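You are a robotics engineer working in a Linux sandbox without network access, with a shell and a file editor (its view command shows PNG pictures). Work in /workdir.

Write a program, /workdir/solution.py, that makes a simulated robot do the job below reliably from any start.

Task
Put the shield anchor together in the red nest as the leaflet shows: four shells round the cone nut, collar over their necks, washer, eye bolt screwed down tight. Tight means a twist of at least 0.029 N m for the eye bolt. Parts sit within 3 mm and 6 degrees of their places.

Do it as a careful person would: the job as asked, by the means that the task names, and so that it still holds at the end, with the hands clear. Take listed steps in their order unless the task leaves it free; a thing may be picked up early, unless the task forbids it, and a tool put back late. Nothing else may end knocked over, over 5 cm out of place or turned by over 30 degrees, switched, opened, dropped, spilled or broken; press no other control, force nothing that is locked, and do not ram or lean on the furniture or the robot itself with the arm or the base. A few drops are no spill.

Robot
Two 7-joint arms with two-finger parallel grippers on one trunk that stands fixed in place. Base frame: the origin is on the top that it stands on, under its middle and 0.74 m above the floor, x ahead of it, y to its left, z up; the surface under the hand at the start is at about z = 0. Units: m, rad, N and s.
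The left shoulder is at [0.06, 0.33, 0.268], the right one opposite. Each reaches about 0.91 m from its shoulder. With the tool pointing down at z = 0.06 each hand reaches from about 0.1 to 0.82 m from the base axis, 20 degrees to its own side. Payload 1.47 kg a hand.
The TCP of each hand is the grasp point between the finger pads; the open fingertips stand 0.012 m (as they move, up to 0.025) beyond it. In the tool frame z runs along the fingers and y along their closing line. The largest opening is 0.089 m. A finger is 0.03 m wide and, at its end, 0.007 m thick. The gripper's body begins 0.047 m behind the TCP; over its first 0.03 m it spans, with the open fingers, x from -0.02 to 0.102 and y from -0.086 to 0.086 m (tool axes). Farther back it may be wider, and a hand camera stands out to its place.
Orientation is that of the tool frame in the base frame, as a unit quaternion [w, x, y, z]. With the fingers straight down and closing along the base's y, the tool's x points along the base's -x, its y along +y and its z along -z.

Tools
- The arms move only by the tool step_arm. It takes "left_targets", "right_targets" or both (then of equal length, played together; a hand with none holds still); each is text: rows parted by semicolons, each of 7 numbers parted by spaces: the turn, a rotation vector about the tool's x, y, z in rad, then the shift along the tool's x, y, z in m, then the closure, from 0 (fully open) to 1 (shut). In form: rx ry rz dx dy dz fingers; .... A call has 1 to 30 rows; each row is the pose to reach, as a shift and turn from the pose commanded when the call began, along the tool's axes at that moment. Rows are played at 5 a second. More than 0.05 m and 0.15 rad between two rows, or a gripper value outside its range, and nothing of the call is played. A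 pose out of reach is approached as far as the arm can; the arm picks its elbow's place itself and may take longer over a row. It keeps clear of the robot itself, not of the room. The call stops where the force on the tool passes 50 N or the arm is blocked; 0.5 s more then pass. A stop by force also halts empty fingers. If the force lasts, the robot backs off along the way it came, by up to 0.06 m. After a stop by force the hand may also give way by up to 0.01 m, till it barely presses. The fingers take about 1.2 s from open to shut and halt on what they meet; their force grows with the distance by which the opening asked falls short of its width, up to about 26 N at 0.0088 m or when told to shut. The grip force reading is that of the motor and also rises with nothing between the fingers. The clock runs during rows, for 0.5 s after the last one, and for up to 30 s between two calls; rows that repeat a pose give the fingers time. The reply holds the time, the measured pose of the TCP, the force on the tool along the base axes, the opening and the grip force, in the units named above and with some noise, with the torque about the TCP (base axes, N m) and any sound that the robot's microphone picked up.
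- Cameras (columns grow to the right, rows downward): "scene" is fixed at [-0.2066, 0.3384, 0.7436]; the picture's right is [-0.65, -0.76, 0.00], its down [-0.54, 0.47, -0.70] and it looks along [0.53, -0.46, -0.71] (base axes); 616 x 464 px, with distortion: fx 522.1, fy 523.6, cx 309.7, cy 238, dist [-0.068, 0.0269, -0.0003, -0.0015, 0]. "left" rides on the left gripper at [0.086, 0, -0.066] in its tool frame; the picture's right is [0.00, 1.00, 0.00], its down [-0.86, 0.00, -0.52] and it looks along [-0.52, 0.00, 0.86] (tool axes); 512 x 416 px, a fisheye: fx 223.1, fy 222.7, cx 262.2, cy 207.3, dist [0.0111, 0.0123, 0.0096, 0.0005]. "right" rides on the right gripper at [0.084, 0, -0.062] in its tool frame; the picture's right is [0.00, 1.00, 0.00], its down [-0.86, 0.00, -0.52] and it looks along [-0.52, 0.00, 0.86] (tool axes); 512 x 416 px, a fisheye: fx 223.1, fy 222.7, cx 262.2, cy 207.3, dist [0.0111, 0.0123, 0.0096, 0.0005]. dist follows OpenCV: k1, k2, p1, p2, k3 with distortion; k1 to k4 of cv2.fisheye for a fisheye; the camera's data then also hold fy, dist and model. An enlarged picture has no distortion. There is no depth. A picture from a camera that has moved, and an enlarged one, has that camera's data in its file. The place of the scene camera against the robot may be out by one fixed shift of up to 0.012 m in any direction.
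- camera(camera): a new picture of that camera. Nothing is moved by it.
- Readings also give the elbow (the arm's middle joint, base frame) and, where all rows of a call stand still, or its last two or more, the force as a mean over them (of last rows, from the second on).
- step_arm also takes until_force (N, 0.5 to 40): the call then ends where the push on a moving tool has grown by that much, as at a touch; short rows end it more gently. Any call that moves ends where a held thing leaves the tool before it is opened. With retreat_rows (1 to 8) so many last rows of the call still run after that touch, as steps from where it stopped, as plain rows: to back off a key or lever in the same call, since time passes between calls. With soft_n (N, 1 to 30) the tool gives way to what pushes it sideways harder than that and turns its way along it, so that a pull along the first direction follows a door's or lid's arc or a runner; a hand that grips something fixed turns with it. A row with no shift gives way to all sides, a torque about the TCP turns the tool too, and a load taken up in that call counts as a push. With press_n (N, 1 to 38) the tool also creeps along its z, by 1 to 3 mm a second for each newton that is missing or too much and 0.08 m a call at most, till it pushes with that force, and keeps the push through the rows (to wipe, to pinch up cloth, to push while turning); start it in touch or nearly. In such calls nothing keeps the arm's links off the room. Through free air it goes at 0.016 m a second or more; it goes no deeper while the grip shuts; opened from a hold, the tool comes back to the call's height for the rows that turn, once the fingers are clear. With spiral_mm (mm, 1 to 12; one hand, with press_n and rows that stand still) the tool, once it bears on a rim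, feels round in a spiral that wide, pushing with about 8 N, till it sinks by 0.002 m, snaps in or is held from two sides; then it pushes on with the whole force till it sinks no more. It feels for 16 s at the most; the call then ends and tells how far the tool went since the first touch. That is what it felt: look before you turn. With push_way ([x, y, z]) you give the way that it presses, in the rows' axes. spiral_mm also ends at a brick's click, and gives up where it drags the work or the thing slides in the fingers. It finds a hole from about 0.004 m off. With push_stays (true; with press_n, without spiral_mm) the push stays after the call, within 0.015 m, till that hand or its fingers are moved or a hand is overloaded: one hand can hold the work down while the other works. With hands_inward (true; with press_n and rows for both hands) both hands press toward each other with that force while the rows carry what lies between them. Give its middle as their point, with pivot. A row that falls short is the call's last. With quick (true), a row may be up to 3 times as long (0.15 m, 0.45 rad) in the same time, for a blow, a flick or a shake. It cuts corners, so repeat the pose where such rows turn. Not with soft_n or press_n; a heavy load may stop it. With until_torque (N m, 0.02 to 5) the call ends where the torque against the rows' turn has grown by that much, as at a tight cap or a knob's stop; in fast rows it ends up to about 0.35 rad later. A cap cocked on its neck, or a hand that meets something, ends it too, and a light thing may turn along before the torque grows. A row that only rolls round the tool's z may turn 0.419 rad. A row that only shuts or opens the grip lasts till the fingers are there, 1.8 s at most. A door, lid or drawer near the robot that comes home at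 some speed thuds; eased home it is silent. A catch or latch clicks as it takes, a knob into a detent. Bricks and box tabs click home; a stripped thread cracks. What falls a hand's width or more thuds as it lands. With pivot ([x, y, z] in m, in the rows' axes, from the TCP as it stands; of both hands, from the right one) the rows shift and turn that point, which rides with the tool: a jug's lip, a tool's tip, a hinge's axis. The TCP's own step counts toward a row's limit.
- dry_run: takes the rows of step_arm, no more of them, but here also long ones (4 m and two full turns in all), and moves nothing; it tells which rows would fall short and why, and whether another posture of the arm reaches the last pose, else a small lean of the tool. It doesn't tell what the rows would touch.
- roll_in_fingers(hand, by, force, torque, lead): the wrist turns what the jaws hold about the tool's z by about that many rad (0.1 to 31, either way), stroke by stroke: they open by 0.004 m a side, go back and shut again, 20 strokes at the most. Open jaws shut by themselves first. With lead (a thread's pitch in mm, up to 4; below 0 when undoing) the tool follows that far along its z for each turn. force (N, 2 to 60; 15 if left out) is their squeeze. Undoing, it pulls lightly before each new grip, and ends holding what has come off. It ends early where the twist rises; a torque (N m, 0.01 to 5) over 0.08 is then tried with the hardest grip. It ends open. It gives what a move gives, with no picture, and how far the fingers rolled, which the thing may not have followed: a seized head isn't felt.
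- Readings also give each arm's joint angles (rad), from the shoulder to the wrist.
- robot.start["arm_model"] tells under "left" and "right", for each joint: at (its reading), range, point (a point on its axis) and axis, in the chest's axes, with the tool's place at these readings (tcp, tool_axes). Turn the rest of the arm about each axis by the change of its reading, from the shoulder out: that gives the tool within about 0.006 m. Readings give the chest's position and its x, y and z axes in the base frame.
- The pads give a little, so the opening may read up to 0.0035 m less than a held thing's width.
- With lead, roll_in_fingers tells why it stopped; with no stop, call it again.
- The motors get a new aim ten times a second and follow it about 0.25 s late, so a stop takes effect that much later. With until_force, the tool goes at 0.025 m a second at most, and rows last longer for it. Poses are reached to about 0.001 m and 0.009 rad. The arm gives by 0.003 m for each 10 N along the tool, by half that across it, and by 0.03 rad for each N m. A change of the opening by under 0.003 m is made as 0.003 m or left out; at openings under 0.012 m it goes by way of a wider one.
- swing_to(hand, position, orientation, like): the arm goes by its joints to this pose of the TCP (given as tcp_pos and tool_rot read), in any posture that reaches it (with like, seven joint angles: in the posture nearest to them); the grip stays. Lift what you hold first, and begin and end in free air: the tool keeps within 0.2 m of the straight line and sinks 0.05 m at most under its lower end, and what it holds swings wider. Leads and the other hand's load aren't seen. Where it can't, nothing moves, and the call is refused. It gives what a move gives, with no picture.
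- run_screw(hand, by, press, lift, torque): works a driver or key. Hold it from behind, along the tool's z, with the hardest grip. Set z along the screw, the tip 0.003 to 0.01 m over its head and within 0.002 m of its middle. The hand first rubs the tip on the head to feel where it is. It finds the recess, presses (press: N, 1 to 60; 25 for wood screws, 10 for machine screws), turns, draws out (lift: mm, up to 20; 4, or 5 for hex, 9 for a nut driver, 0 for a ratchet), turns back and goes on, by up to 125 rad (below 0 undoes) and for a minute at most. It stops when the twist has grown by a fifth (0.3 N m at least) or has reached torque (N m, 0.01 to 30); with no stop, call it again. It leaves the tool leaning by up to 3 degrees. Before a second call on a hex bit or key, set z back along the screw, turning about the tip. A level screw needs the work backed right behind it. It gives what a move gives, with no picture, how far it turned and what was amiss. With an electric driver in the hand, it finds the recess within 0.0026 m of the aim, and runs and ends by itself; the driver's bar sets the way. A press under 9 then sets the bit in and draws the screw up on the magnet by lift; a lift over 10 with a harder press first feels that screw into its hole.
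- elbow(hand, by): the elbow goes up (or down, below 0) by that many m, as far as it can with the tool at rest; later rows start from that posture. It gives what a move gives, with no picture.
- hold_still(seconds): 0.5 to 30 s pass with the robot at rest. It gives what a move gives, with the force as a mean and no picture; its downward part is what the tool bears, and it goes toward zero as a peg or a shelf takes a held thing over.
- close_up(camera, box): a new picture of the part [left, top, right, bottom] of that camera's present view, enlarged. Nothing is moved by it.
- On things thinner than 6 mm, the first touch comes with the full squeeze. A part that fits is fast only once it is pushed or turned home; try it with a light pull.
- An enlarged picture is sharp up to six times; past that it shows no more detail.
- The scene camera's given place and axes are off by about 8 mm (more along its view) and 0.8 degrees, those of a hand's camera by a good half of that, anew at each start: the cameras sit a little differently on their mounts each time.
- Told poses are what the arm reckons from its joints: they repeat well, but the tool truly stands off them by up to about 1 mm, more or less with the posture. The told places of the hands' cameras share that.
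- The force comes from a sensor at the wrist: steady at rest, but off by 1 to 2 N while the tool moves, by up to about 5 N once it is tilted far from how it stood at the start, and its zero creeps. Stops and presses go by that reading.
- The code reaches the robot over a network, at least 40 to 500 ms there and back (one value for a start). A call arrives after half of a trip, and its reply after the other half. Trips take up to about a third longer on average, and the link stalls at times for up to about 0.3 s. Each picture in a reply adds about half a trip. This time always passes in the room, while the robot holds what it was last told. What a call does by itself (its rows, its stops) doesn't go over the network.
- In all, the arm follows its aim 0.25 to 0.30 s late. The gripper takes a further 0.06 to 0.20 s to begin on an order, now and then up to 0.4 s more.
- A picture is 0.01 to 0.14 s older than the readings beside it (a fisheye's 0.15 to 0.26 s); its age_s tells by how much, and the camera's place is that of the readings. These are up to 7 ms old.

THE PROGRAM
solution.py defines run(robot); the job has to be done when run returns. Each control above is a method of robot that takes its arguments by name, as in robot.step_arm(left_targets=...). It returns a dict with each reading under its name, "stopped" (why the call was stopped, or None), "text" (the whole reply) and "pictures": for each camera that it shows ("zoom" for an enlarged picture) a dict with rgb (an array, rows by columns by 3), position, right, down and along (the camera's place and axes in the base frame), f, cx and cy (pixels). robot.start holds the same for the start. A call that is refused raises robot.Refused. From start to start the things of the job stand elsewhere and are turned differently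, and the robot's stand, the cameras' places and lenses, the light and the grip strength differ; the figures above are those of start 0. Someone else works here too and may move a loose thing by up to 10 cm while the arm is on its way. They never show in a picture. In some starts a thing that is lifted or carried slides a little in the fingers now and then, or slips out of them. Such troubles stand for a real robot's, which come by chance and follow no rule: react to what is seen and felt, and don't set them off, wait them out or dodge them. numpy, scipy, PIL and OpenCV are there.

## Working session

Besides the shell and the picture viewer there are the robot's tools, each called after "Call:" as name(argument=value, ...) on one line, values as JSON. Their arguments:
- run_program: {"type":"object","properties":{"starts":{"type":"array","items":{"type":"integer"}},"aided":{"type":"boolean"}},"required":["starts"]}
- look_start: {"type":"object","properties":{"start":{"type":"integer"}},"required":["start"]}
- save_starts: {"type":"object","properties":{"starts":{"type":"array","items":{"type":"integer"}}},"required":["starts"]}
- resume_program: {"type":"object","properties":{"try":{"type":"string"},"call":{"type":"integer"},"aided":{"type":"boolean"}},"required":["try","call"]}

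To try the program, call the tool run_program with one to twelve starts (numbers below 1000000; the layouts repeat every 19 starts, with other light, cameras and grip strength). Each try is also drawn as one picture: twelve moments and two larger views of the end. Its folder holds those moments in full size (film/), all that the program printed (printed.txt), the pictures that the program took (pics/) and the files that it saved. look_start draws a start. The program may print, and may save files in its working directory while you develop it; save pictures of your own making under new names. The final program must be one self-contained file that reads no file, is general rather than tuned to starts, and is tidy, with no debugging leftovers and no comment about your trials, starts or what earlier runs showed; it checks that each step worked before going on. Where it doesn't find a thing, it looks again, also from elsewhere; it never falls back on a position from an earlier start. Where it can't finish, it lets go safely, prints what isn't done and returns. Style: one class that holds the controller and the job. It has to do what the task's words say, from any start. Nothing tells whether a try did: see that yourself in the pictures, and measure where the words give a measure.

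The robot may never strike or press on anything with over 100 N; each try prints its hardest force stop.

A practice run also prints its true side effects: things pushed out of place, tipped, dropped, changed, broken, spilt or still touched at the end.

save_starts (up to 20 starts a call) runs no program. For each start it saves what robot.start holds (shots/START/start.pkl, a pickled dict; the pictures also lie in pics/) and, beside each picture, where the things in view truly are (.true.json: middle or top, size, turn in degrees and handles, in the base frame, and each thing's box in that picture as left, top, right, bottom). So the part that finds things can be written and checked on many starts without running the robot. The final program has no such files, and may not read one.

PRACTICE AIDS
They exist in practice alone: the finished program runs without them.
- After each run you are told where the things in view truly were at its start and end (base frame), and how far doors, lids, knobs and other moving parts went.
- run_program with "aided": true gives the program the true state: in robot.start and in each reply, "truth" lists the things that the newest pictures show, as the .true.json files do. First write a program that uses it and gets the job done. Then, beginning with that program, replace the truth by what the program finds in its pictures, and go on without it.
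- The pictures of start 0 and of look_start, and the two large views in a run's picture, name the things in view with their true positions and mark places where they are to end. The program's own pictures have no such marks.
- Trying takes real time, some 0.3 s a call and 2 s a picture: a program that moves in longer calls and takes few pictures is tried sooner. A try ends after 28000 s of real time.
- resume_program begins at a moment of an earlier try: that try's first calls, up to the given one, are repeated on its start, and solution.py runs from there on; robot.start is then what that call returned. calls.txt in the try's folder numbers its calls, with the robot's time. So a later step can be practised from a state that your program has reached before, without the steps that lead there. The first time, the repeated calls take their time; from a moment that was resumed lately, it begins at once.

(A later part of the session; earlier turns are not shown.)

```bash
cd /workdir; cat src/p1_geometry.py src/p2_models.py
```

```text
"""Puts a shield anchor together: cone nut, four shells, collar, washer and eye bolt.

Lengths are in mm and angles in rad; a pose is a 4 x 4 matrix in the base frame. Every
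thing has a small model, whose edges are fitted to the pictures of the hand cameras and
whose solid keeps the hands clear of it.
"""
import re
from functools import lru_cache
from itertools import accumulate
from types import SimpleNamespace as Record

import cv2
import numpy as np
from scipy.spatial.transform import Rotation

PI = np.pi
norm = np.linalg.norm
inverse = np.linalg.inv


# ------------------------------------------------------------------------------- poses

def frame(origin=(0, 0, 0), turn=(0, 0, 0)):
    """The pose, or stack of poses, with this origin and rotation vector."""
    origin, turn = np.broadcast_arrays(np.asarray(origin, float), np.asarray(turn, float))
    pose = np.zeros(origin.shape[:-1] + (4, 4))
    rotation = Rotation.from_rotvec(turn.reshape(-1, 3).copy()).as_matrix()
    pose[..., :3, :3] = rotation.reshape(origin.shape + (3,))
    pose[..., :3, 3] = origin
    pose[..., 3, 3] = 1
    return pose


def carry(pose, points):
    """Points given in a pose's own axes, in the axes that the pose is given in."""
    origin = pose[..., None, :3, 3] if pose.ndim > 2 else pose[:3, 3]
    return np.asarray(points, float) @ np.swapaxes(pose[..., :3, :3], -1, -2) + origin


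def turn_of(pose):
    return Rotation.from_matrix(pose[..., :3, :3]).as_rotvec()


def heading_of(vector):
    return np.arctan2(vector[1], vector[0])


def wrap(angle, period=2 * PI):
    return (angle + period / 2) % period - period / 2


def unit(vectors):
    return vectors / np.maximum(norm(vectors, axis=-1, keepdims=True), 1e-9)


def raised(pose, height):
    return frame((0, 0, height)) @ pose


def downward(origin, heading):
    """A tool pose with the fingers down and the camera towards the heading."""
    return frame(origin, (0, 0, heading)) @ frame(turn=(PI, 0, 0))


def grid(*axes):
    return np.stack(np.meshgrid(*axes, indexing='ij'), -1).reshape(-1, len(axes))


# ------------------------------------------------------------------------------ shapes
# A shape has edges and a distance function. An edge point is a row of place, direction
# and radius; with a radius it stands for the outline of a rod round that place.

def solid(edges, distance):
    place, radius = edges[:, :3], abs(edges[:, 6:])
    outward = unit(np.cross(edges[:, 3:6], np.random.default_rng(0).normal(size=place.shape)))
    return Record(edges=edges, distance=distance, surface=place + radius * outward,
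                  low=(place - radius).min(0) - 1, high=(place + radius).max(0) + 1)


def line(start, end, step, radii=(0, 0)):
    start, end = np.array([*start, radii[0]], float), np.array([*end, radii[1]], float)
    count = max(1, round(norm((end - start)[:3]) / step))
    points = start + (end - start) * ((np.arange(count) + 0.5) / count)[:, None]
    return np.c_[points[:, :3], np.tile(unit((end - start)[:3]), (count, 1)), points[:, 3]]


def arc(radius, height, step, half=PI, thickness=0):
    count = max(6, round(2 * half * radius / step))
    angle = half * (2 * (np.arange(count) + 0.5) / count - 1)
    x, y, zero = np.cos(angle), np.sin(angle), np.zeros(count)
    return np.c_[radius * x, radius * y, zero + height, -y, x, zero, zero + thickness]


def block(low, high, step=5.0):
    low, high = np.array(low, float), np.array(high, float)
    corners = grid(*zip(low, high))
    edges = [line(a, b, step) for a in corners for b in corners
             if np.sum(a != b) == 1 and np.all(a <= b)]

    def distance(points):
        out = np.maximum(low - points, points - high)
        return norm(np.maximum(out, 0), axis=-1) + np.minimum(out.max(-1), 0)
    return solid(np.vstack(edges), distance)


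def lathe(profile, step=2.5, gap=None):
    """A closed (radius, height) outline turned round z; with a gap, a quarter of that."""
    profile = np.array(profile, float)
    sides = list(zip(profile, np.roll(profile, -1, 0)))

    def half(radius):
        return PI if gap is None else PI / 4 - np.arcsin(gap / radius)

    def corner(radius, height, sign):
        return radius * np.cos(half(radius)), sign * radius * np.sin(half(radius)), height

    edges = [arc(radius, height, step, half(radius)) for radius, height in profile if radius]
    for (r0, z0), (r1, z1) in sides:
        for sign in (1, -1):
            if gap is not None:
                edges.append(line(corner(r0, z0, sign), corner(r1, z1, sign), step))
            elif z1 - z0 > 3 * abs(r1 - r0) and r0:
                edges.append(line((0, 0, z0), (0, 0, z1), step, (sign * r0, sign * r1)))

    def distance(points):
        x, y, z = np.moveaxis(points, -1, 0)
        r, nearest, inside = np.hypot(x, y), np.inf, False
        for (r0, z0), (r1, z1) in sides:
            if r0 or r1:
                dr, dz, pr, pz = r1 - r0, z1 - z0, r - r0, z - z0
                part = np.clip((pr * dr + pz * dz) / (dr * dr + dz * dz), 0, 1)
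                nearest = np.minimum(nearest, (pr - part * dr) ** 2 + (pz - part * dz) ** 2)
                inside = inside ^ (((z0 > z) != (z1 > z)) & ((pr * dz - pz * dr) * dz < 0))
        result = np.where(inside, -1, 1) * np.sqrt(nearest)
        return result if gap is None else np.maximum(result, (abs(y) - x) / 2 ** 0.5 + gap)
    return solid(np.vstack(edges), distance)


def post(radius, low, high, step=2.5):
    return lathe([(0, low), (radius, low), (radius, high), (0, high)], step)


def ring(radius, thickness, step=4.0):
    def distance(points):
        x, y, z = np.moveaxis(points, -1, 0)
        return np.hypot(np.hypot(x, y) - radius, z) - thickness
    edges = [arc(radius, 0, step, thickness=sign * thickness) for sign in (1, -1)]
    return solid(np.vstack(edges), distance)


def moved(shape, origin=(0, 0, 0), turn=(0, 0, 0)):
    pose = frame(origin, turn)
    back, edges = inverse(pose), shape.edges
    return solid(np.c_[carry(pose, edges[:, :3]), edges[:, 3:6] @ pose[:3, :3].T, edges[:, 6]],
                 lambda points: shape.distance(carry(back, points)))


def joined(*shapes):
    return solid(np.vstack([shape.edges for shape in shapes]),
                 lambda points: np.min([shape.distance(points) for shape in shapes], 0))


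def drilled(shape, hole):
    return solid(np.vstack([shape.edges, hole.edges[shape.distance(hole.edges[:, :3]) < 0.1]]),
                 lambda points: np.maximum(shape.distance(points), -hole.distance(points)))


def distance_to(things, points, limit):
    """How far each point lies from the nearest of the things, up to the limit."""
    nearest = np.full(np.shape(points)[:-1], float(limit))
    low, high = (bound(points, tuple(range(points.ndim - 1)), initial=start)
                 for bound, start in ((np.min, 1e6), (np.max, -1e6)))
    for item in things:
        shape = item.shape
        corners = carry(item.pose, grid(*zip(shape.low, shape.high)))
        if np.all(corners.min(0) < high + limit) and np.all(corners.max(0) > low - limit):
            local = carry(inverse(item.pose), points)
            near = np.all((local > shape.low - limit) & (local < shape.high + limit), -1)
            nearest[near] = np.minimum(nearest[near], shape.distance(local[near]))
    return nearest


# ------------------------------------------------------------------------------ models

OPEN = 88.8                       # the widest opening of the fingers
WIDE = 75.0                       # an opening at which the fingers clear the eye all round
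PAD_GIVE = 4.0                    # by how much the opening may read less than what is held
PITCH = 2.0                       # of the eye bolt's thread
STROKE = (1.9, -1.7)              # the tool's twists between which it turns the eye
TIGHT = 0.029                     # the least twist of the eye bolt, in N m
WIND_UP = 0.26                    # how far past whole turns from where it was put in the eye bolt comes tight
ELBOW_ROOM = 480.0                # how far out to its side an elbow may go with no fear of a wall
HOME = (-0.57, -0.87, 0.14, 2.48, 0.11, 1.52, 1.08)   # the joint angles of a parked arm, its elbow tucked in
LYING = (0, PI / 2, 0)            # the turn that lays a part's own z along x
FLIPPED = (PI, 0, 0)
SPINS = np.arange(-PI, PI, PI / 12)
ROLLS = np.outer(SPINS[::2], (0, 0, 1))
LEANS = (0, -0.16, 0.16, -0.32, 0.32, -0.6, 0.6)


def fingertip(width):
    """How far the fingertips stand beyond the TCP at this opening."""
    return np.sqrt(55 ** 2 - ((width - 17) / 2) ** 2) - 31


def finger_outline():
    """Those edges of the open fingers that the hand's own camera sees well."""
    ends = [((16.7, 2.5, 0), (16.7, 6.4, 0), 1), ((16.7, 6.94, -2), (16.7, 6.94, -35), 2.5),
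            ((16.7, 2.5, -37.3), (16.7, 6.4, -37.3), 1.3), ((15.5, 0, -5), (15.5, 0, -33), 3.5),
            ((-13.7, 0, -4), (-13.7, 0, -33), 2.5), ((11, 0, 1.18), (-11, 0, 1.18), 2.2),
            ((11, 0, -36.1), (-11, 0, -36.1), 2.8)]
    edges = np.vstack([line(*end) for end in ends]) + (0, 44.35, 8.66, 0, 0, 0, 0)
    return solid(np.vstack([edges, edges * (1, -1, 1, 1, -1, 1, 1)]), lambda points: np.ones(len(points)))


@lru_cache(None)
def hand_shape(width):
    """The fingers, their links, the body, the camera and the wrist, in the tool frame."""
    y, z = width / 2, fingertip(width)
    finger = joined(block((-15, y, z - 38), (15, y + 7, z), 4),
                    block((-8, y + 7, z - 38), (8, y + 14, z - 11), 6),
                    block((-13, y, z - 56), (13, y + 22, z - 38), 8),
                    block((-17, 0.6 * y + 5, -47), (17, 0.85 * y + 38, z - 56), 10))
    return joined(finger, moved(finger, turn=(0, 0, PI)),
                  block((-20, -0.6 * y - 59, -80), (20, 0.6 * y + 59, -47), 12),
                  block((-38, -58, -150), (38, 58, -72), 16),
                  block((66, -17, -82), (102, 17, -47), 12),
                  block((38, -9, -130), (92, 9, -82), 16),
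                  post(48, -300, -150, 30))


def kind(shape, colour='brass', rests=(), twins=(), headings=(-PI, PI), step=3.0, round=False, **handling):
    """What is known of a sort of thing: its shape, its colour, the ways it may lie, and the
    turns about its middle after which it looks much the same.

    A part also has its seat, the height at which it ends up in the nest; the heights over
    that at which it enters and is let go; and its grips.
    """
    points = np.random.default_rng(0).uniform(shape.low - 6, shape.high + 6, (40000, 3))
    depth, corners = shape.distance(points), shape.edges[:, :3]
    return Record(shape=shape, colour=colour, rests=rests or [frame()], twins=twins, headings=headings,
                  step=step, round=round, size=norm(np.ptp(corners, axis=0) + 14) / 2,
                  middle=(corners.min(0) + corners.max(0)) / 2, body=points[depth < 0][:48],
                  halo=points[(depth > 4) & (depth < 7)][:48], **handling)


def grip(end, centre, bite, width, spins=SPINS, leans=(0,), shifts=(0,), fuss=1):
    """A way to hold a part: by which end and where, how far the fingertips go past that, and the
    width between them; how it may be turned about the part's axis, leant, and shifted up the
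    axis; and how much a lean speaks against it."""
    return Record(end=end, centre=np.array(centre), bite=bite, width=width, fuss=fuss,
                  ways=grid(spins, leans, shifts))


SHELL_SLOTS = [frame((x - 9.5, y, 14)) for x in (-34, 34) for y in (-32, 32)]
WASHER_PEG = frame((34, -36, 23))

MAST_FOOT = kind(joined(post(47, 0, 55, 8), post(34, 55, 84, 8), block((-125, -26, 84), (70, 26, 105))))
MAST = kind(post(22, 105, 600, 15))
ARM_FOOT = kind(lathe([(0, 0), (64, 0), (64, 12), (50, 12), (50, 180), (85, 200), (85, 320), (0, 320)], 12))
NEST = kind(joined(drilled(block((-22, -22, 8.5), (22, 22, 37), 4),
                           lathe([(0, 12.5), (13.15, 12.5), (13.15, 35), (15.45, 37), (15.45, 40), (0, 40)], 3)),
                   block((-22, -54, 0), (22, 54, 8.5)),
                   *[moved(post(7.5, 8.5, 14, 8), (0, y, 0)) for y in (-38, 38)]),
            'red', headings=(-PI / 2, PI / 2), step=4.0)
SHELL_HOLDER = kind(joined(block((-62, -58, 0), (62, 58, 14), 8),
                           *[block((x - 8.8, y - 15, 14), (x + 8.8, y + 15, 38), 10)
                             for x in (-34, 34) for y in (-32, 32)]),
                    headings=(PI / 2, 3 * PI / 2), step=6.0)
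BOLT_HOLDER = kind(joined(block((-66, -66, 0), (66, 66, 14), 8),
                          drilled(block((12, 12, 14), (60, 60, 58), 6), moved(post(8.4, 14, 58.05, 4), (36, 36, 0))),
                          moved(post(5.3, 14, 28, 6), (34, -36, 0))), step=6.0)
LEAFLET = kind(moved(block((0, -211, 0), (2, 211, 298), 14), (0, 0, 3), (0, 0.52, 0)),
               None, headings=(-0.5, 0.5), step=16.0)

NUT = kind(lathe([(8.5, 0), (13, 0), (13, 5), (10.8, 5), (9.4, 35), (8.5, 35)], 2.0),
           rests=[frame(), frame((0, 0, 35), FLIPPED), frame((-17, 0, 13.5), (0, PI / 2 + 0.12, 0))],
           round=True, seat=12.5, entry=28, release=0,
           grips=[grip('top', (0, 0, 35), 9, 19.4, leans=LEANS), grip('bottom', (0, 0, 0), 9, 26),
                  grip('side', (0, 0, 6), 8, 26, leans=LEANS, shifts=(0, -10, 10))])
SHELL = kind(lathe([(11, 0), (12.8, 0), (12.8, 82), (11.1, 82), (11.1, 90), (9.5, 92),
                    (8.3, 92), (8.3, 33), (9.7, 30)], 2.0, gap=0.55),
             rests=[frame((-46, 0, 12.8), LYING), frame((46, 0, -6.2), (0, -PI / 2, 0)), frame()],
             twins=PI * np.eye(3), seat=17.5, entry=25, release=10.5,
             grips=[grip('top', (8.68, 0, 92), 8, 4.8, (PI / 2, -PI / 2), (0, -0.25, 0.25), fuss=14),
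                    grip('bottom', (10.5, 0, 0), 8, 4.6, (PI / 2, -PI / 2)),
                    *[grip('side', (9.4, 0, 40), 6, width, spin + np.add.outer((0, PI), (-0.4, -0.2, 0, 0.2, 0.4)).ravel(),
                           LEANS, (0, -16, -32, 20, 42)) for spin, width in ((0, 17.3), (PI / 2, 6.6))]])
SLEEVE = kind(post(12.8, 38, 99))                                 # the four shells together in the nest
COLLAR = kind(lathe([(11.3, 0), (13.15, 0), (13.15, 11), (12.15, 12), (8.7, 12), (8.7, 10), (11.3, 10)], 2.0),
              rests=[frame(), frame((0, 0, 12), FLIPPED), frame((-6, 0, 13.15), LYING)], twins=[FLIPPED],
              round=True, seat=99.5, entry=13, release=0,
              grips=[grip('top', (0, 0, 12), 9, 26.3, leans=LEANS), grip('bottom', (0, 0, 0), 4, 26.3),
                     grip('side', (0, 0, -11), 8, 26.3, shifts=(0, 8, 17, 26))])
WASHER = kind(lathe([(8.5, 0), (15, 0), (15, 3), (8.5, 3)], 2.0), round=True, seat=111.5, entry=7, release=0,
              grips=[grip('top', (0, 0, 3), 7, 30, leans=LEANS),
                     grip('side', (0, 0, -13), 6, 30, leans=LEANS, shifts=(6, 14, 22))])
BOLT = kind(joined(lathe([(0, -80), (6.8, -80), (7.8, -78.5), (7.8, 0), (17.5, 0), (17.5, 4), (11, 11), (0, 11)], 3),
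                   moved(ring(24.3, 6.2), (0, 0, 36.5), (PI / 2, 0, 0))),
            rests=[*[frame((0, 0, 17.5), LYING) @ frame(turn=(0, 0, PI / 2 + roll)) for roll in (-0.4, 0, 0.4)],
                   frame((0, 0, 80))],
            seat=115.5, entry=82, release=12,
            grips=[grip('top', (0, 0, 67), 32, 12.4, (0, PI)),
                   grip('side', (0, 0, -21), 9, 15.2, leans=LEANS, shifts=(0, -12, -24, -36))])


def thing(name, sort, pose=None):
    return Record(name=name, kind=sort, shape=sort.shape, pose=pose, match=0.0)


def adopt(item, found):
    item.pose, item.match = found.pose, found.match


def middle(item):
    return carry(item.pose, item.kind.middle)


def turned(pose, sort, turn):
    """The pose of such a thing after a turn about its middle, given in its own axes."""
    return pose @ frame(sort.middle, turn) @ frame(-sort.middle)


def top(item):
    return carry(item.pose, item.kind.grips[0].centre)


def loosened(item, shift, tilt, spin=None, lift=None, axes=None):
    """The thing, with the slack for a fit: sideways, up, and about the level and upright axes."""
    item.axes = frame(middle(item)) if axes is None else axes
    item.slack = np.array([shift, shift, shift if lift is None else lift,
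                           tilt, tilt, tilt if spin is None else spin])
    return item
```

```bash
cd /workdir; cat src/p3_vision.py
```

```text
# ---------------------------------------------------------------------------- pictures

def camera_pose(picture):
    left, _, right = np.linalg.svd(np.array([picture[key] for key in ('right', 'down', 'along')]).T)
    pose = frame(1000 * np.array(picture['position']))
    pose[:3, :3] = left @ right
    return pose


def project(lens, camera, points):
    """The pixels at which a camera in this pose shows the points."""
    x, y, z = np.moveaxis(carry(inverse(camera), points), -1, 0)
    side = np.maximum(np.hypot(x, y), 1e-9)
    angle = np.minimum(np.arctan2(side, z), 1.5)
    if lens.get('model') == 'fisheye':
        scale = angle * np.polyval([*lens['dist'][::-1], 1], angle ** 2) / side
    else:
        scale = np.tan(angle) / side
    return np.stack([lens['cx'] + lens['f'] * x * scale,
                     lens['cy'] + lens.get('fy', lens['f']) * y * scale], -1)


def features(rgb):
    """Brightness, redness and yellowness, as logarithms so that the exposure drops out."""
    red, green, blue = np.moveaxis(np.log(cv2.GaussianBlur(rgb.astype(np.float32), (0, 0), 0.8) + 20), -1, 0)
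    return np.dstack([(red + green + blue) / 3, 2 * (red - green), 2 * (green - blue)])


def inside(view, pixels, margin=4):
    size = np.array(view.image.shape[1::-1])
    return np.all((pixels > margin) & (pixels < size - 1 - margin), -1)


def outline(edges, eye):
    """The edge points as they show from the eye, which is given in the shape's own axes."""
    place, along, radius = edges[:, :3], edges[:, 3:6], edges[:, 6:]
    towards = eye[..., None, :] - place
    towards -= along * np.sum(towards * along, -1, keepdims=True)
    lean = np.clip(radius / norm(towards, axis=-1, keepdims=True), -1, 1)
    towards = unit(towards)
    return place + radius * (lean * towards + np.sqrt(1 - lean ** 2) * np.cross(along, towards))


def hidden(things, eye, points):
    """Which of the points the things hide from the eye."""
    steps = np.cumsum(np.minimum(0.4 * 1.2 ** np.arange(48), 6))
    reach = np.minimum(steps, norm(eye - points, axis=1)[:, None] - 55)
    samples = points[:, None] + unit(eye - points)[:, None] * reach[..., None]
    return distance_to(things, samples, 0).min(1) < -0.15


def visible_edges(thing, view, others=()):
    eye = view.camera[:3, 3]
    points = carry(thing.pose, outline(thing.shape.edges, carry(inverse(thing.pose), eye)))
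    shown = inside(view, project(view.lens, view.camera, points))
    shown[shown] = ~hidden([thing, *others], eye, points[shown])
    return thing.shape.edges[shown]


def edge_pixels(view, edges, pose):
    """Place, pixel and normal in the picture of each edge point, for a pose or a stack of them."""
    eye = (inverse(pose) @ view.camera)[..., :3, 3]
    local = outline(edges, eye)
    points = carry(pose, local)
    pixels = project(view.lens, view.camera, points)
    along = unit(project(view.lens, view.camera, carry(pose, local + 0.1 * edges[:, 3:6])) - pixels)
    return points, pixels, along[..., ::-1] * (1, -1)


def nearest_edge(image, pixels, normals, reach):
    """Offset along each normal, in pixels, and weight of the likeliest edge within the reach."""
    offsets = np.arange(-reach - 1, reach + 1.01, 0.5)
    across = pixels[:, None] + normals[:, None] * offsets[:, None]
    along = normals[:, None, ::-1] * (1, -1)
    profile = np.mean([cv2.remap(image, (across + step * along).astype(np.float32), None, cv2.INTER_LINEAR,
                                 borderMode=cv2.BORDER_REPLICATE) for step in (-2, 0, 2)], 0)
    slope = norm(profile[:, 2:] - profile[:, :-2], axis=2)
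    before, middle, after, offsets = slope[:, :-2], slope[:, 1:-1], slope[:, 2:], offsets[2:-2]
    merit = ((middle >= before) & (middle >= after)) * np.sqrt(middle) * np.exp(-0.7 * (offsets / reach) ** 2)
    best = np.arange(len(pixels)), merit.argmax(1)
    bend = np.minimum(before[best] - 2 * middle[best] + after[best], -1e-6)
    offset = offsets[best[1]] + np.clip(0.25 * (before[best] - after[best]) / bend, -0.5, 0.5)
    return offset, np.clip((middle[best] - 0.015) / 0.06, 0, 1) * (merit[best] > 0)


def fit(things, views, reaches, others=()):
    """Moves the things so that their edges fall on those in the views.

    A thing gives way by about its slack, three lengths and three angles in the frame that
    it names as its axes, and each view by about its drift. The reaches say, round by round,
    how far in mm to look for an edge. Each thing is told its match: the share of its
    visible edges that were found. The views are given back as shifted.
    """
    count = 6 * len(things)
    stiffness = np.concatenate([thing.slack for thing in things] + [[view.drift] * 3 for view in views]) ** -2.0
    total = np.zeros(len(stiffness))
    pivots = [thing.axes.copy() for thing in things]
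    starts = [thing.pose.copy() for thing in things]
    views = [Record(**{**vars(view), 'camera': view.camera.copy()}) for view in views]
    for thing in things:
        thing.match = thing.seen = 0
    for reach in reaches:
        rows = []
        for j, view in enumerate(views):
            for i, thing in enumerate(things):
                edges = visible_edges(thing, view, [*things[:i], *things[i + 1:], *others, *view.hands])
                if not len(edges):
                    continue
                points, pixels, normals = edge_pixels(view, edges, thing.pose)
                moves = project(view.lens, view.camera, points + 0.01 * np.eye(3)[:, None]) - pixels
                pull = np.sum(moves * normals, -1).T / 0.01
                scale = np.median(norm(pull, axis=1))
                span = np.clip(round(reach * scale), 2, 40)
                offset, weight = nearest_edge(view.image, pixels, normals, span)
                axes, centre = pivots[i][:3, :3], carry(pivots[i], total[6 * i:6 * i + 3])
                slopes = np.zeros((len(points), len(total)))
                slopes[:, 6 * i:6 * i + 6] = np.c_[pull @ axes, np.cross(points - centre, pull) @ axes]
                slopes[:, count + 3 * j:count + 3 * j + 3] = -pull
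                one = np.ones(len(points))
                rows.append((slopes, offset, weight, one * max(0.7, span / 5), one * max(1.0, 0.3 * scale), one * i))
        if not rows:
            break
        slopes, offset, weight, width, tolerance, owner = (np.concatenate(column) for column in zip(*rows))
        step = np.zeros(len(total))
        for _ in range(10):
            trust = weight / (1 + ((offset - slopes @ step) / width) ** 2) / (2 * width) ** 2
            step = np.linalg.solve(slopes.T @ (slopes * trust[:, None]) + np.diag(stiffness),
                                   slopes.T @ (trust * offset) - stiffness * total)
        total += step
        for j, view in enumerate(views):
            view.camera[:3, 3] += step[count + 3 * j:count + 3 * j + 3]
        found = (abs(offset - slopes @ step) < tolerance) & (weight > 0.15)
        for i, thing in enumerate(things):
            change = frame(total[6 * i:6 * i + 3], total[6 * i + 3:6 * i + 6])
            thing.pose = pivots[i] @ change @ inverse(pivots[i]) @ starts[i]
            thing.seen = np.sum(owner == i)
            thing.match = found[owner == i].sum() / max(thing.seen, 1)
    return views


def edge_field(view, blur):
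    """Per pixel, how clear an edge is near, with its direction as twice the angle."""
    blur = 1.5 ** max(0, round(np.log(blur) / np.log(1.5)))
    if blur not in view.fields:
        x, y = (cv2.Sobel(view.image, -1, *order, scale=1 / 8) for order in ((1, 0), (0, 1)))
        field = np.dstack([np.sum(x * x - y * y, 2), np.sum(2 * x * y, 2)])
        field /= norm(field, axis=2, keepdims=True) + 0.03 ** 2
        field[view.blind] = 0
        view.fields[blur] = (cv2.GaussianBlur(field, (0, 0), blur) * np.hypot(1, blur / 1.5)).astype(np.float16)
    return view.fields[blur]


def look_up(view, image, pixels):
    """The image's values at the pixels, and zero outside the picture."""
    shown = inside(view, pixels, 1)
    column, row = np.moveaxis(np.where(shown[..., None], pixels + 0.5, 0).astype(int), -1, 0)
    values = image[row, column]
    values[~shown] = 0
    return values


def edge_score(poses, views, edges, blur):
    """For each pose, how well the edges given per view lie on edges there, to within the blur in mm."""
    if len(poses) > 400:
        return np.concatenate([edge_score(half, views, edges, blur) for half in np.array_split(poses, 2)])
    score = np.zeros(len(poses))
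    for view, some in zip(views, edges):
        if len(some):
            points, pixels, normals = edge_pixels(view, some[::len(some) // 120 + 1], poses)
            scale = view.lens['f'] / norm(points[0].mean(0) - view.camera[:3, 3])
            field = look_up(view, edge_field(view, blur * scale), pixels)
            x, y = np.moveaxis(normals, -1, 0)
            score += np.mean(field[..., 0] * (x * x - y * y) + field[..., 1] * 2 * x * y, 1)
    return score


def align(item, views, others=()):
    """Brings a thing near its edges from as far off as its slack, by trying ever closer poses."""
    random = np.random.default_rng(0)
    edges = [visible_edges(item, view, [*others, *view.hands]) for view in views]
    blur = max(item.slack[:3].max(), item.slack[3:5].max() * item.kind.size / 2)
    twists = np.zeros((1, 6))
    for share in (1, 0.5, 0.25, 0.12):
        twists = np.vstack([twists, random.choice(twists, 300) + random.normal(0, share * item.slack, (300, 6))])
        poses = item.axes @ frame(twists[:, :3], twists[:, 3:]) @ inverse(item.axes) @ item.pose
        score = edge_score(poses, views, edges, 0.3 * share * blur)
        order = np.argsort(0.004 * np.sum((twists / item.slack) ** 2, 1) - score / len(views))
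        twists = twists[order[:12]]
    item.pose = poses[order[0]]


def prove(item, views, others):
    """Lowers a match that rests on the grain of the pictures: true edges also run the model's way."""
    edges = [visible_edges(item, view, [*others, *view.hands]) for view in views]
    scores = [edge_score(item.pose[None], [view], [some], 0.15)[0] * len(some) for view, some in zip(views, edges)]
    item.match = min(item.match, 0.1 + sum(scores) / max(sum(map(len, edges)), 1))


def try_twins(item, turns, views, others):
    """Turns a thing about its middle, if it fits better so."""
    for pose in [turned(item.pose, item.kind, turn) for turn in turns]:
        twin = loosened(thing('', item.kind, pose), 1.5, 0.1)
        align(twin, views, others)
        prove(twin, fit([twin], views, (2, 1.5, 1, 0.8), others), others)
        if twin.match > item.match + 0.03:
            adopt(item, twin)


def track(item, beside, views, others):
    """Fits a thing and those beside it; if it does not match, looks for it three times as far round."""
    start, slack, outcomes = item.pose, item.slack, []
    item.match = 0
    for widening in (1, 3) if views else ():
        item.pose, item.slack = start, widening * slack
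        align(item, views, [*beside, *others])
        prove(item, fit([item, *beside], views, (2, 1.2, 0.8, 0.5), others), [*beside, *others])
        outcomes.append((item.match, item.pose))
        item.match, item.pose = max(outcomes, key=lambda outcome: outcome[0])
        if item.match > 0.55:
            break


def colour_map(view, colour, others):
    """Per pixel of a wide view: 1 for that colour, -1 for the bare table, 0 for the rest and the others."""
    pixels = project(view.lens, view.camera, grid(np.arange(50, 400, 10), np.arange(-420, 420, 10), [0]))
    samples = look_up(view, view.image, pixels)
    table = np.median(samples[samples[:, 0] > 0.85 * np.percentile(samples[:, 0], 90)], 0)
    bright, red, yellow = np.moveaxis(view.image - table, -1, 0)
    own = red > 0.6 if colour == 'red' else (red > 0.11) & (red < 0.7)
    bare = (abs(red) < 0.07) & (yellow > -0.15) & (bright > -0.7)
    covered = np.zeros(own.shape, np.uint8)
    covered[round(0.78 * len(covered)):] = 1                      # the gripper's own body
    for item in others:
        pixels = edge_pixels(view, item.shape.edges, item.pose)[1]
        cv2.fillConvexPoly(covered, cv2.convexHull(np.round(pixels).astype(np.int32)), 1)
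    return (own * 1.0 - bare) * (cv2.dilate(covered, np.ones((3, 3))) == 0)


def evidence(views, maps, points):
    """From -1 to 1: whether the views agree that something of the maps' colour is at the points."""
    if len(points) > 20000:
        return np.concatenate([evidence(views, maps, half) for half in np.array_split(points, 2)])
    votes = np.array([look_up(view, image, project(view.lens, view.camera, points))
                      for view, image in zip(views, maps)])
    return np.clip((votes.sum(0) + np.minimum(votes, 0).sum(0)) / np.maximum(abs(votes).sum(0), 2), -1, 1)


def brass_patches(views, others):
    """Places on the table, each as an array of cells and a height, at which some small unknown brass thing is."""
    maps = [colour_map(view, 'brass', others) for view in views]
    cells = np.stack(np.meshgrid(np.arange(-150, 650, 3.0), np.arange(-500, 520, 3.0), indexing='ij'), -1)
    taken = np.zeros(cells.shape[:2], bool)
    for height in (4, 17):
        points = np.dstack([cells, np.full(taken.shape, height)])
        taken |= (evidence(views, maps, points) > 0.55) & (distance_to(others, points, 4) > 3)
    count, labels = cv2.connectedComponents(cv2.dilate(taken.astype(np.uint8), np.ones((5, 5))))
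    for label in range(1, count):
        if 6 < taken[labels == label].sum() < 900:
            patch = cells[labels == label]
            yield patch, 140 if evidence(views, maps, np.insert(patch, 2, 70, 1)).max() > 0.55 else 20


def refine(item, views, others):
    """Fits a thing that is roughly known, first as it lies and then with leave to tilt."""
    step = item.kind.step
    align(loosened(item, step, 0.002, step / item.kind.size, 0.2), views, others)
    fit([loosened(item, step, 0.002, 0.2, 0.2)], views, (step, step / 2, step / 3), others)
    if hasattr(item.kind, 'seat') and item.match > 0.25:
        tilted = Record(**vars(item))
        align(loosened(tilted, 2, 4 / item.kind.size), views, others)
        fit([loosened(tilted, 2, 0.2)], views, (2, 1.5, 1), others)
        tilted.pose = raised(tilted.pose, -surface([tilted])[:, 2].min())
        fit([loosened(tilted, 2, 0.05, 0.1, 0.1)], views, (1.5, 1), others)
        if tilted.match > item.match + 0.04:
            adopt(item, tilted)
        try_twins(item, item.kind.twins, views, others)
    return item


def guesses(sort, cells, views, others):
    """Ways in which such a thing may lie over the cells, and how well each agrees with the colours seen."""
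    if sort.colour is None:
        poses = np.concatenate([frame(np.c_[cells, 0 * cells[:, 0]], (0, 0, heading))
                                for heading in np.arange(*sort.headings, sort.step / sort.size)])
        return poses, np.zeros(len(poses))
    maps = [colour_map(view, sort.colour, others) for view in views]
    poses = [np.zeros((0, 4, 4))]
    for rest in sort.rests:
        core = carry(rest, sort.body)
        core = core[np.argmin(norm(core[:, :2], axis=1) + 0.5 * core[:, 2])]
        points = np.c_[cells, np.full(len(cells), core[2])]
        points = points[evidence(views, maps, points) > 0.2]
        round_part = sort.round and abs(rest[2, 2]) > 0.9
        headings = [0] if round_part else np.arange(*sort.headings, 1.5 * sort.step / sort.size)
        poses += [frame(points, (0, 0, heading)) @ frame(-core) @ rest for heading in headings]
    poses = np.concatenate(poses)
    for samples, keep in ((4, 10000), (12, 1500)):
        poses = poses[np.argsort(-evidence(views, maps, carry(poses, sort.body[:samples])).mean(1))[:keep]]
    body, halo = carry(poses, sort.body), carry(poses, sort.halo)
    score = np.where(distance_to(others, body, 0) < -1, -1, evidence(views, maps, body)).mean(1)
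    score -= 0.5 * ((evidence(views, maps, halo) > 0.5) & (halo[..., 2] > 0)).mean(1)
    keep = np.argsort(-score)[:300]
    return poses[keep], score[keep]


def search(sort, cells, wide, close, others):
    """How such a thing best lies over the cells: guessed in the wide views, proved in the close ones."""
    poses, score = guesses(sort, cells, wide, others)
    found = []
    if len(poses):
        score += 2 * edge_score(poses, close, [sort.shape.edges] * len(close), sort.step / 2) / len(close)
    while len(found) < 4 and score.max(initial=0) > 0.1 and not any(item.match > 0.8 for item in found):
        best = poses[score.argmax()]
        found.append(refine(thing('', sort, best), close, others))
        found[-1].merit = found[-1].match + 0.3 * score.max()
        probe = sort.body[:, 2:] * (0, 0, 1) if sort.round else sort.body
        score[norm(carry(poses, probe) - carry(best, probe), axis=-1).mean(1) < 3 * sort.step] = 0
    return max(found, key=lambda item: item.merit, default=Record(match=0, merit=0))


def without_edges_of(things, view):
    """The view, blind to the edges of these things."""
    blind = np.zeros(view.image.shape[:2], np.uint8)
    for item in things:
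        edges = visible_edges(item, view, [other for other in things if other is not item])
        if len(edges):
            points, pixels, normals = edge_pixels(view, edges, item.pose)
            scale = view.lens['f'] / norm(points.mean(0) - view.camera[:3, 3])
            along = 5 * scale * normals[:, ::-1] * (1, -1)
            strokes = np.round(np.stack([pixels - along, pixels + along], 1)).astype(np.int32)
            cv2.polylines(blind, strokes, False, 1, round(2 * scale + 1))
    return Record(**{**vars(view), 'fields': {}, 'blind': blind > 0})


def search_aloft(sort, fixture, views, others):
    """How such a part best lies on or against the fixture: random poses, let down onto what is
    there, are bred for the edges that nothing else explains."""
    random, span = np.random.default_rng(0), fixture.kind.size + sort.size / 2
    views = [fit([loosened(Record(**vars(fixture)), 0.01, 1e-4)], [view], (4, 2.5, 1.5))[0] for view in views]
    views = [without_edges_of(others, view) for view in views]
    corner, steps, levels = middle(fixture)[:2] - 180, np.arange(0, 360, 3), np.arange(1, 125, 2)
    filled = [distance_to(others, grid([corner[0] + x], corner[1] + steps, levels), 0) < 0 for x in steps]
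    heights = (np.reshape(filled, (len(steps), len(steps), -1)) * (levels + 1)).max(-1)
    skin = random.choice(sort.shape.surface, 60)

    def let_down(poses):
        points = carry(poses, skin)
        cell = np.clip(np.round((points[..., :2] - corner) / 3).astype(int), 0, len(steps) - 1)
        poses[:, 2, 3] += (heights[cell[..., 0], cell[..., 1]] - points[..., 2]).max(1)
        return poses

    count = 24000
    places = middle(fixture) + random.uniform(-span, span, (count, 3))
    tilts = random.normal(0, 0.5, (count, 3)) * (random.random((count, 1)) < 0.7)
    poses = frame(places, random.uniform(-PI, PI, (count, 1)) * (0, 0, 1)) @ frame(turn=tilts) @ random.choice(sort.rests, count)
    edges = [random.choice(sort.shape.edges, 40)] * len(views)
    for blur, keep in ((3, 300), (2, 150), (1.3, 60), (0.9, 30), (0.6, 30)):
        poses = np.concatenate([let_down(some) for some in np.array_split(poses, 10)])
        parents = poses[np.argsort(-edge_score(poses, views, edges, blur))[:keep]]
        pivots = frame(np.repeat(carry(parents, sort.middle[None])[:, 0], 20, 0))
        change = frame(random.normal(0, blur, (len(pivots), 3)), random.normal(0, blur / sort.size, (len(pivots), 3)))
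        poses = np.concatenate([parents, pivots @ change @ inverse(pivots) @ np.repeat(parents, 20, 0)])
    found = loosened(thing('', sort, parents[0]), 2, 3 / sort.size)
    track(found, [], views, others)
    try_twins(found, sort.twins, views, others)
    return found


def has_room(item, others):
    """Whether the thing can be where it seems to be: not sunk in the table or in another thing."""
    sunk = distance_to(others, carry(item.pose, item.kind.body), 0) < -1
    return sunk.mean() < 0.15 and surface([item])[:, 2].min() > -5


def seam_direction(sleeve, view):
    """Where the seam that faces the camera lies: a complex number at four times its heading."""
    headings = heading_of(view.camera[:3, 3] - sleeve.pose[:3, 3]) + np.arange(-0.87, 0.87, 0.01)
    strips = grid([12.8], (-1.5, 0, 1.5), np.arange(55, 95, 2))
    points = carry(sleeve.pose @ frame(turn=headings[:, None] * (0, 0, 1)), strips)
    colours = look_up(view, view.image, project(view.lens, view.camera, points))
    left, centre, right = np.split(colours, 3, axis=1)
    contrast = np.sqrt(np.maximum(np.sum((centre - left) * (centre - right), -1), 0)).mean(1)
    weights = np.maximum(contrast - 0.6 * contrast.max(), 0)
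    return np.average(np.exp(4j * headings), weights=weights + 1e-9) * min(1, contrast.max() / 0.08)
```

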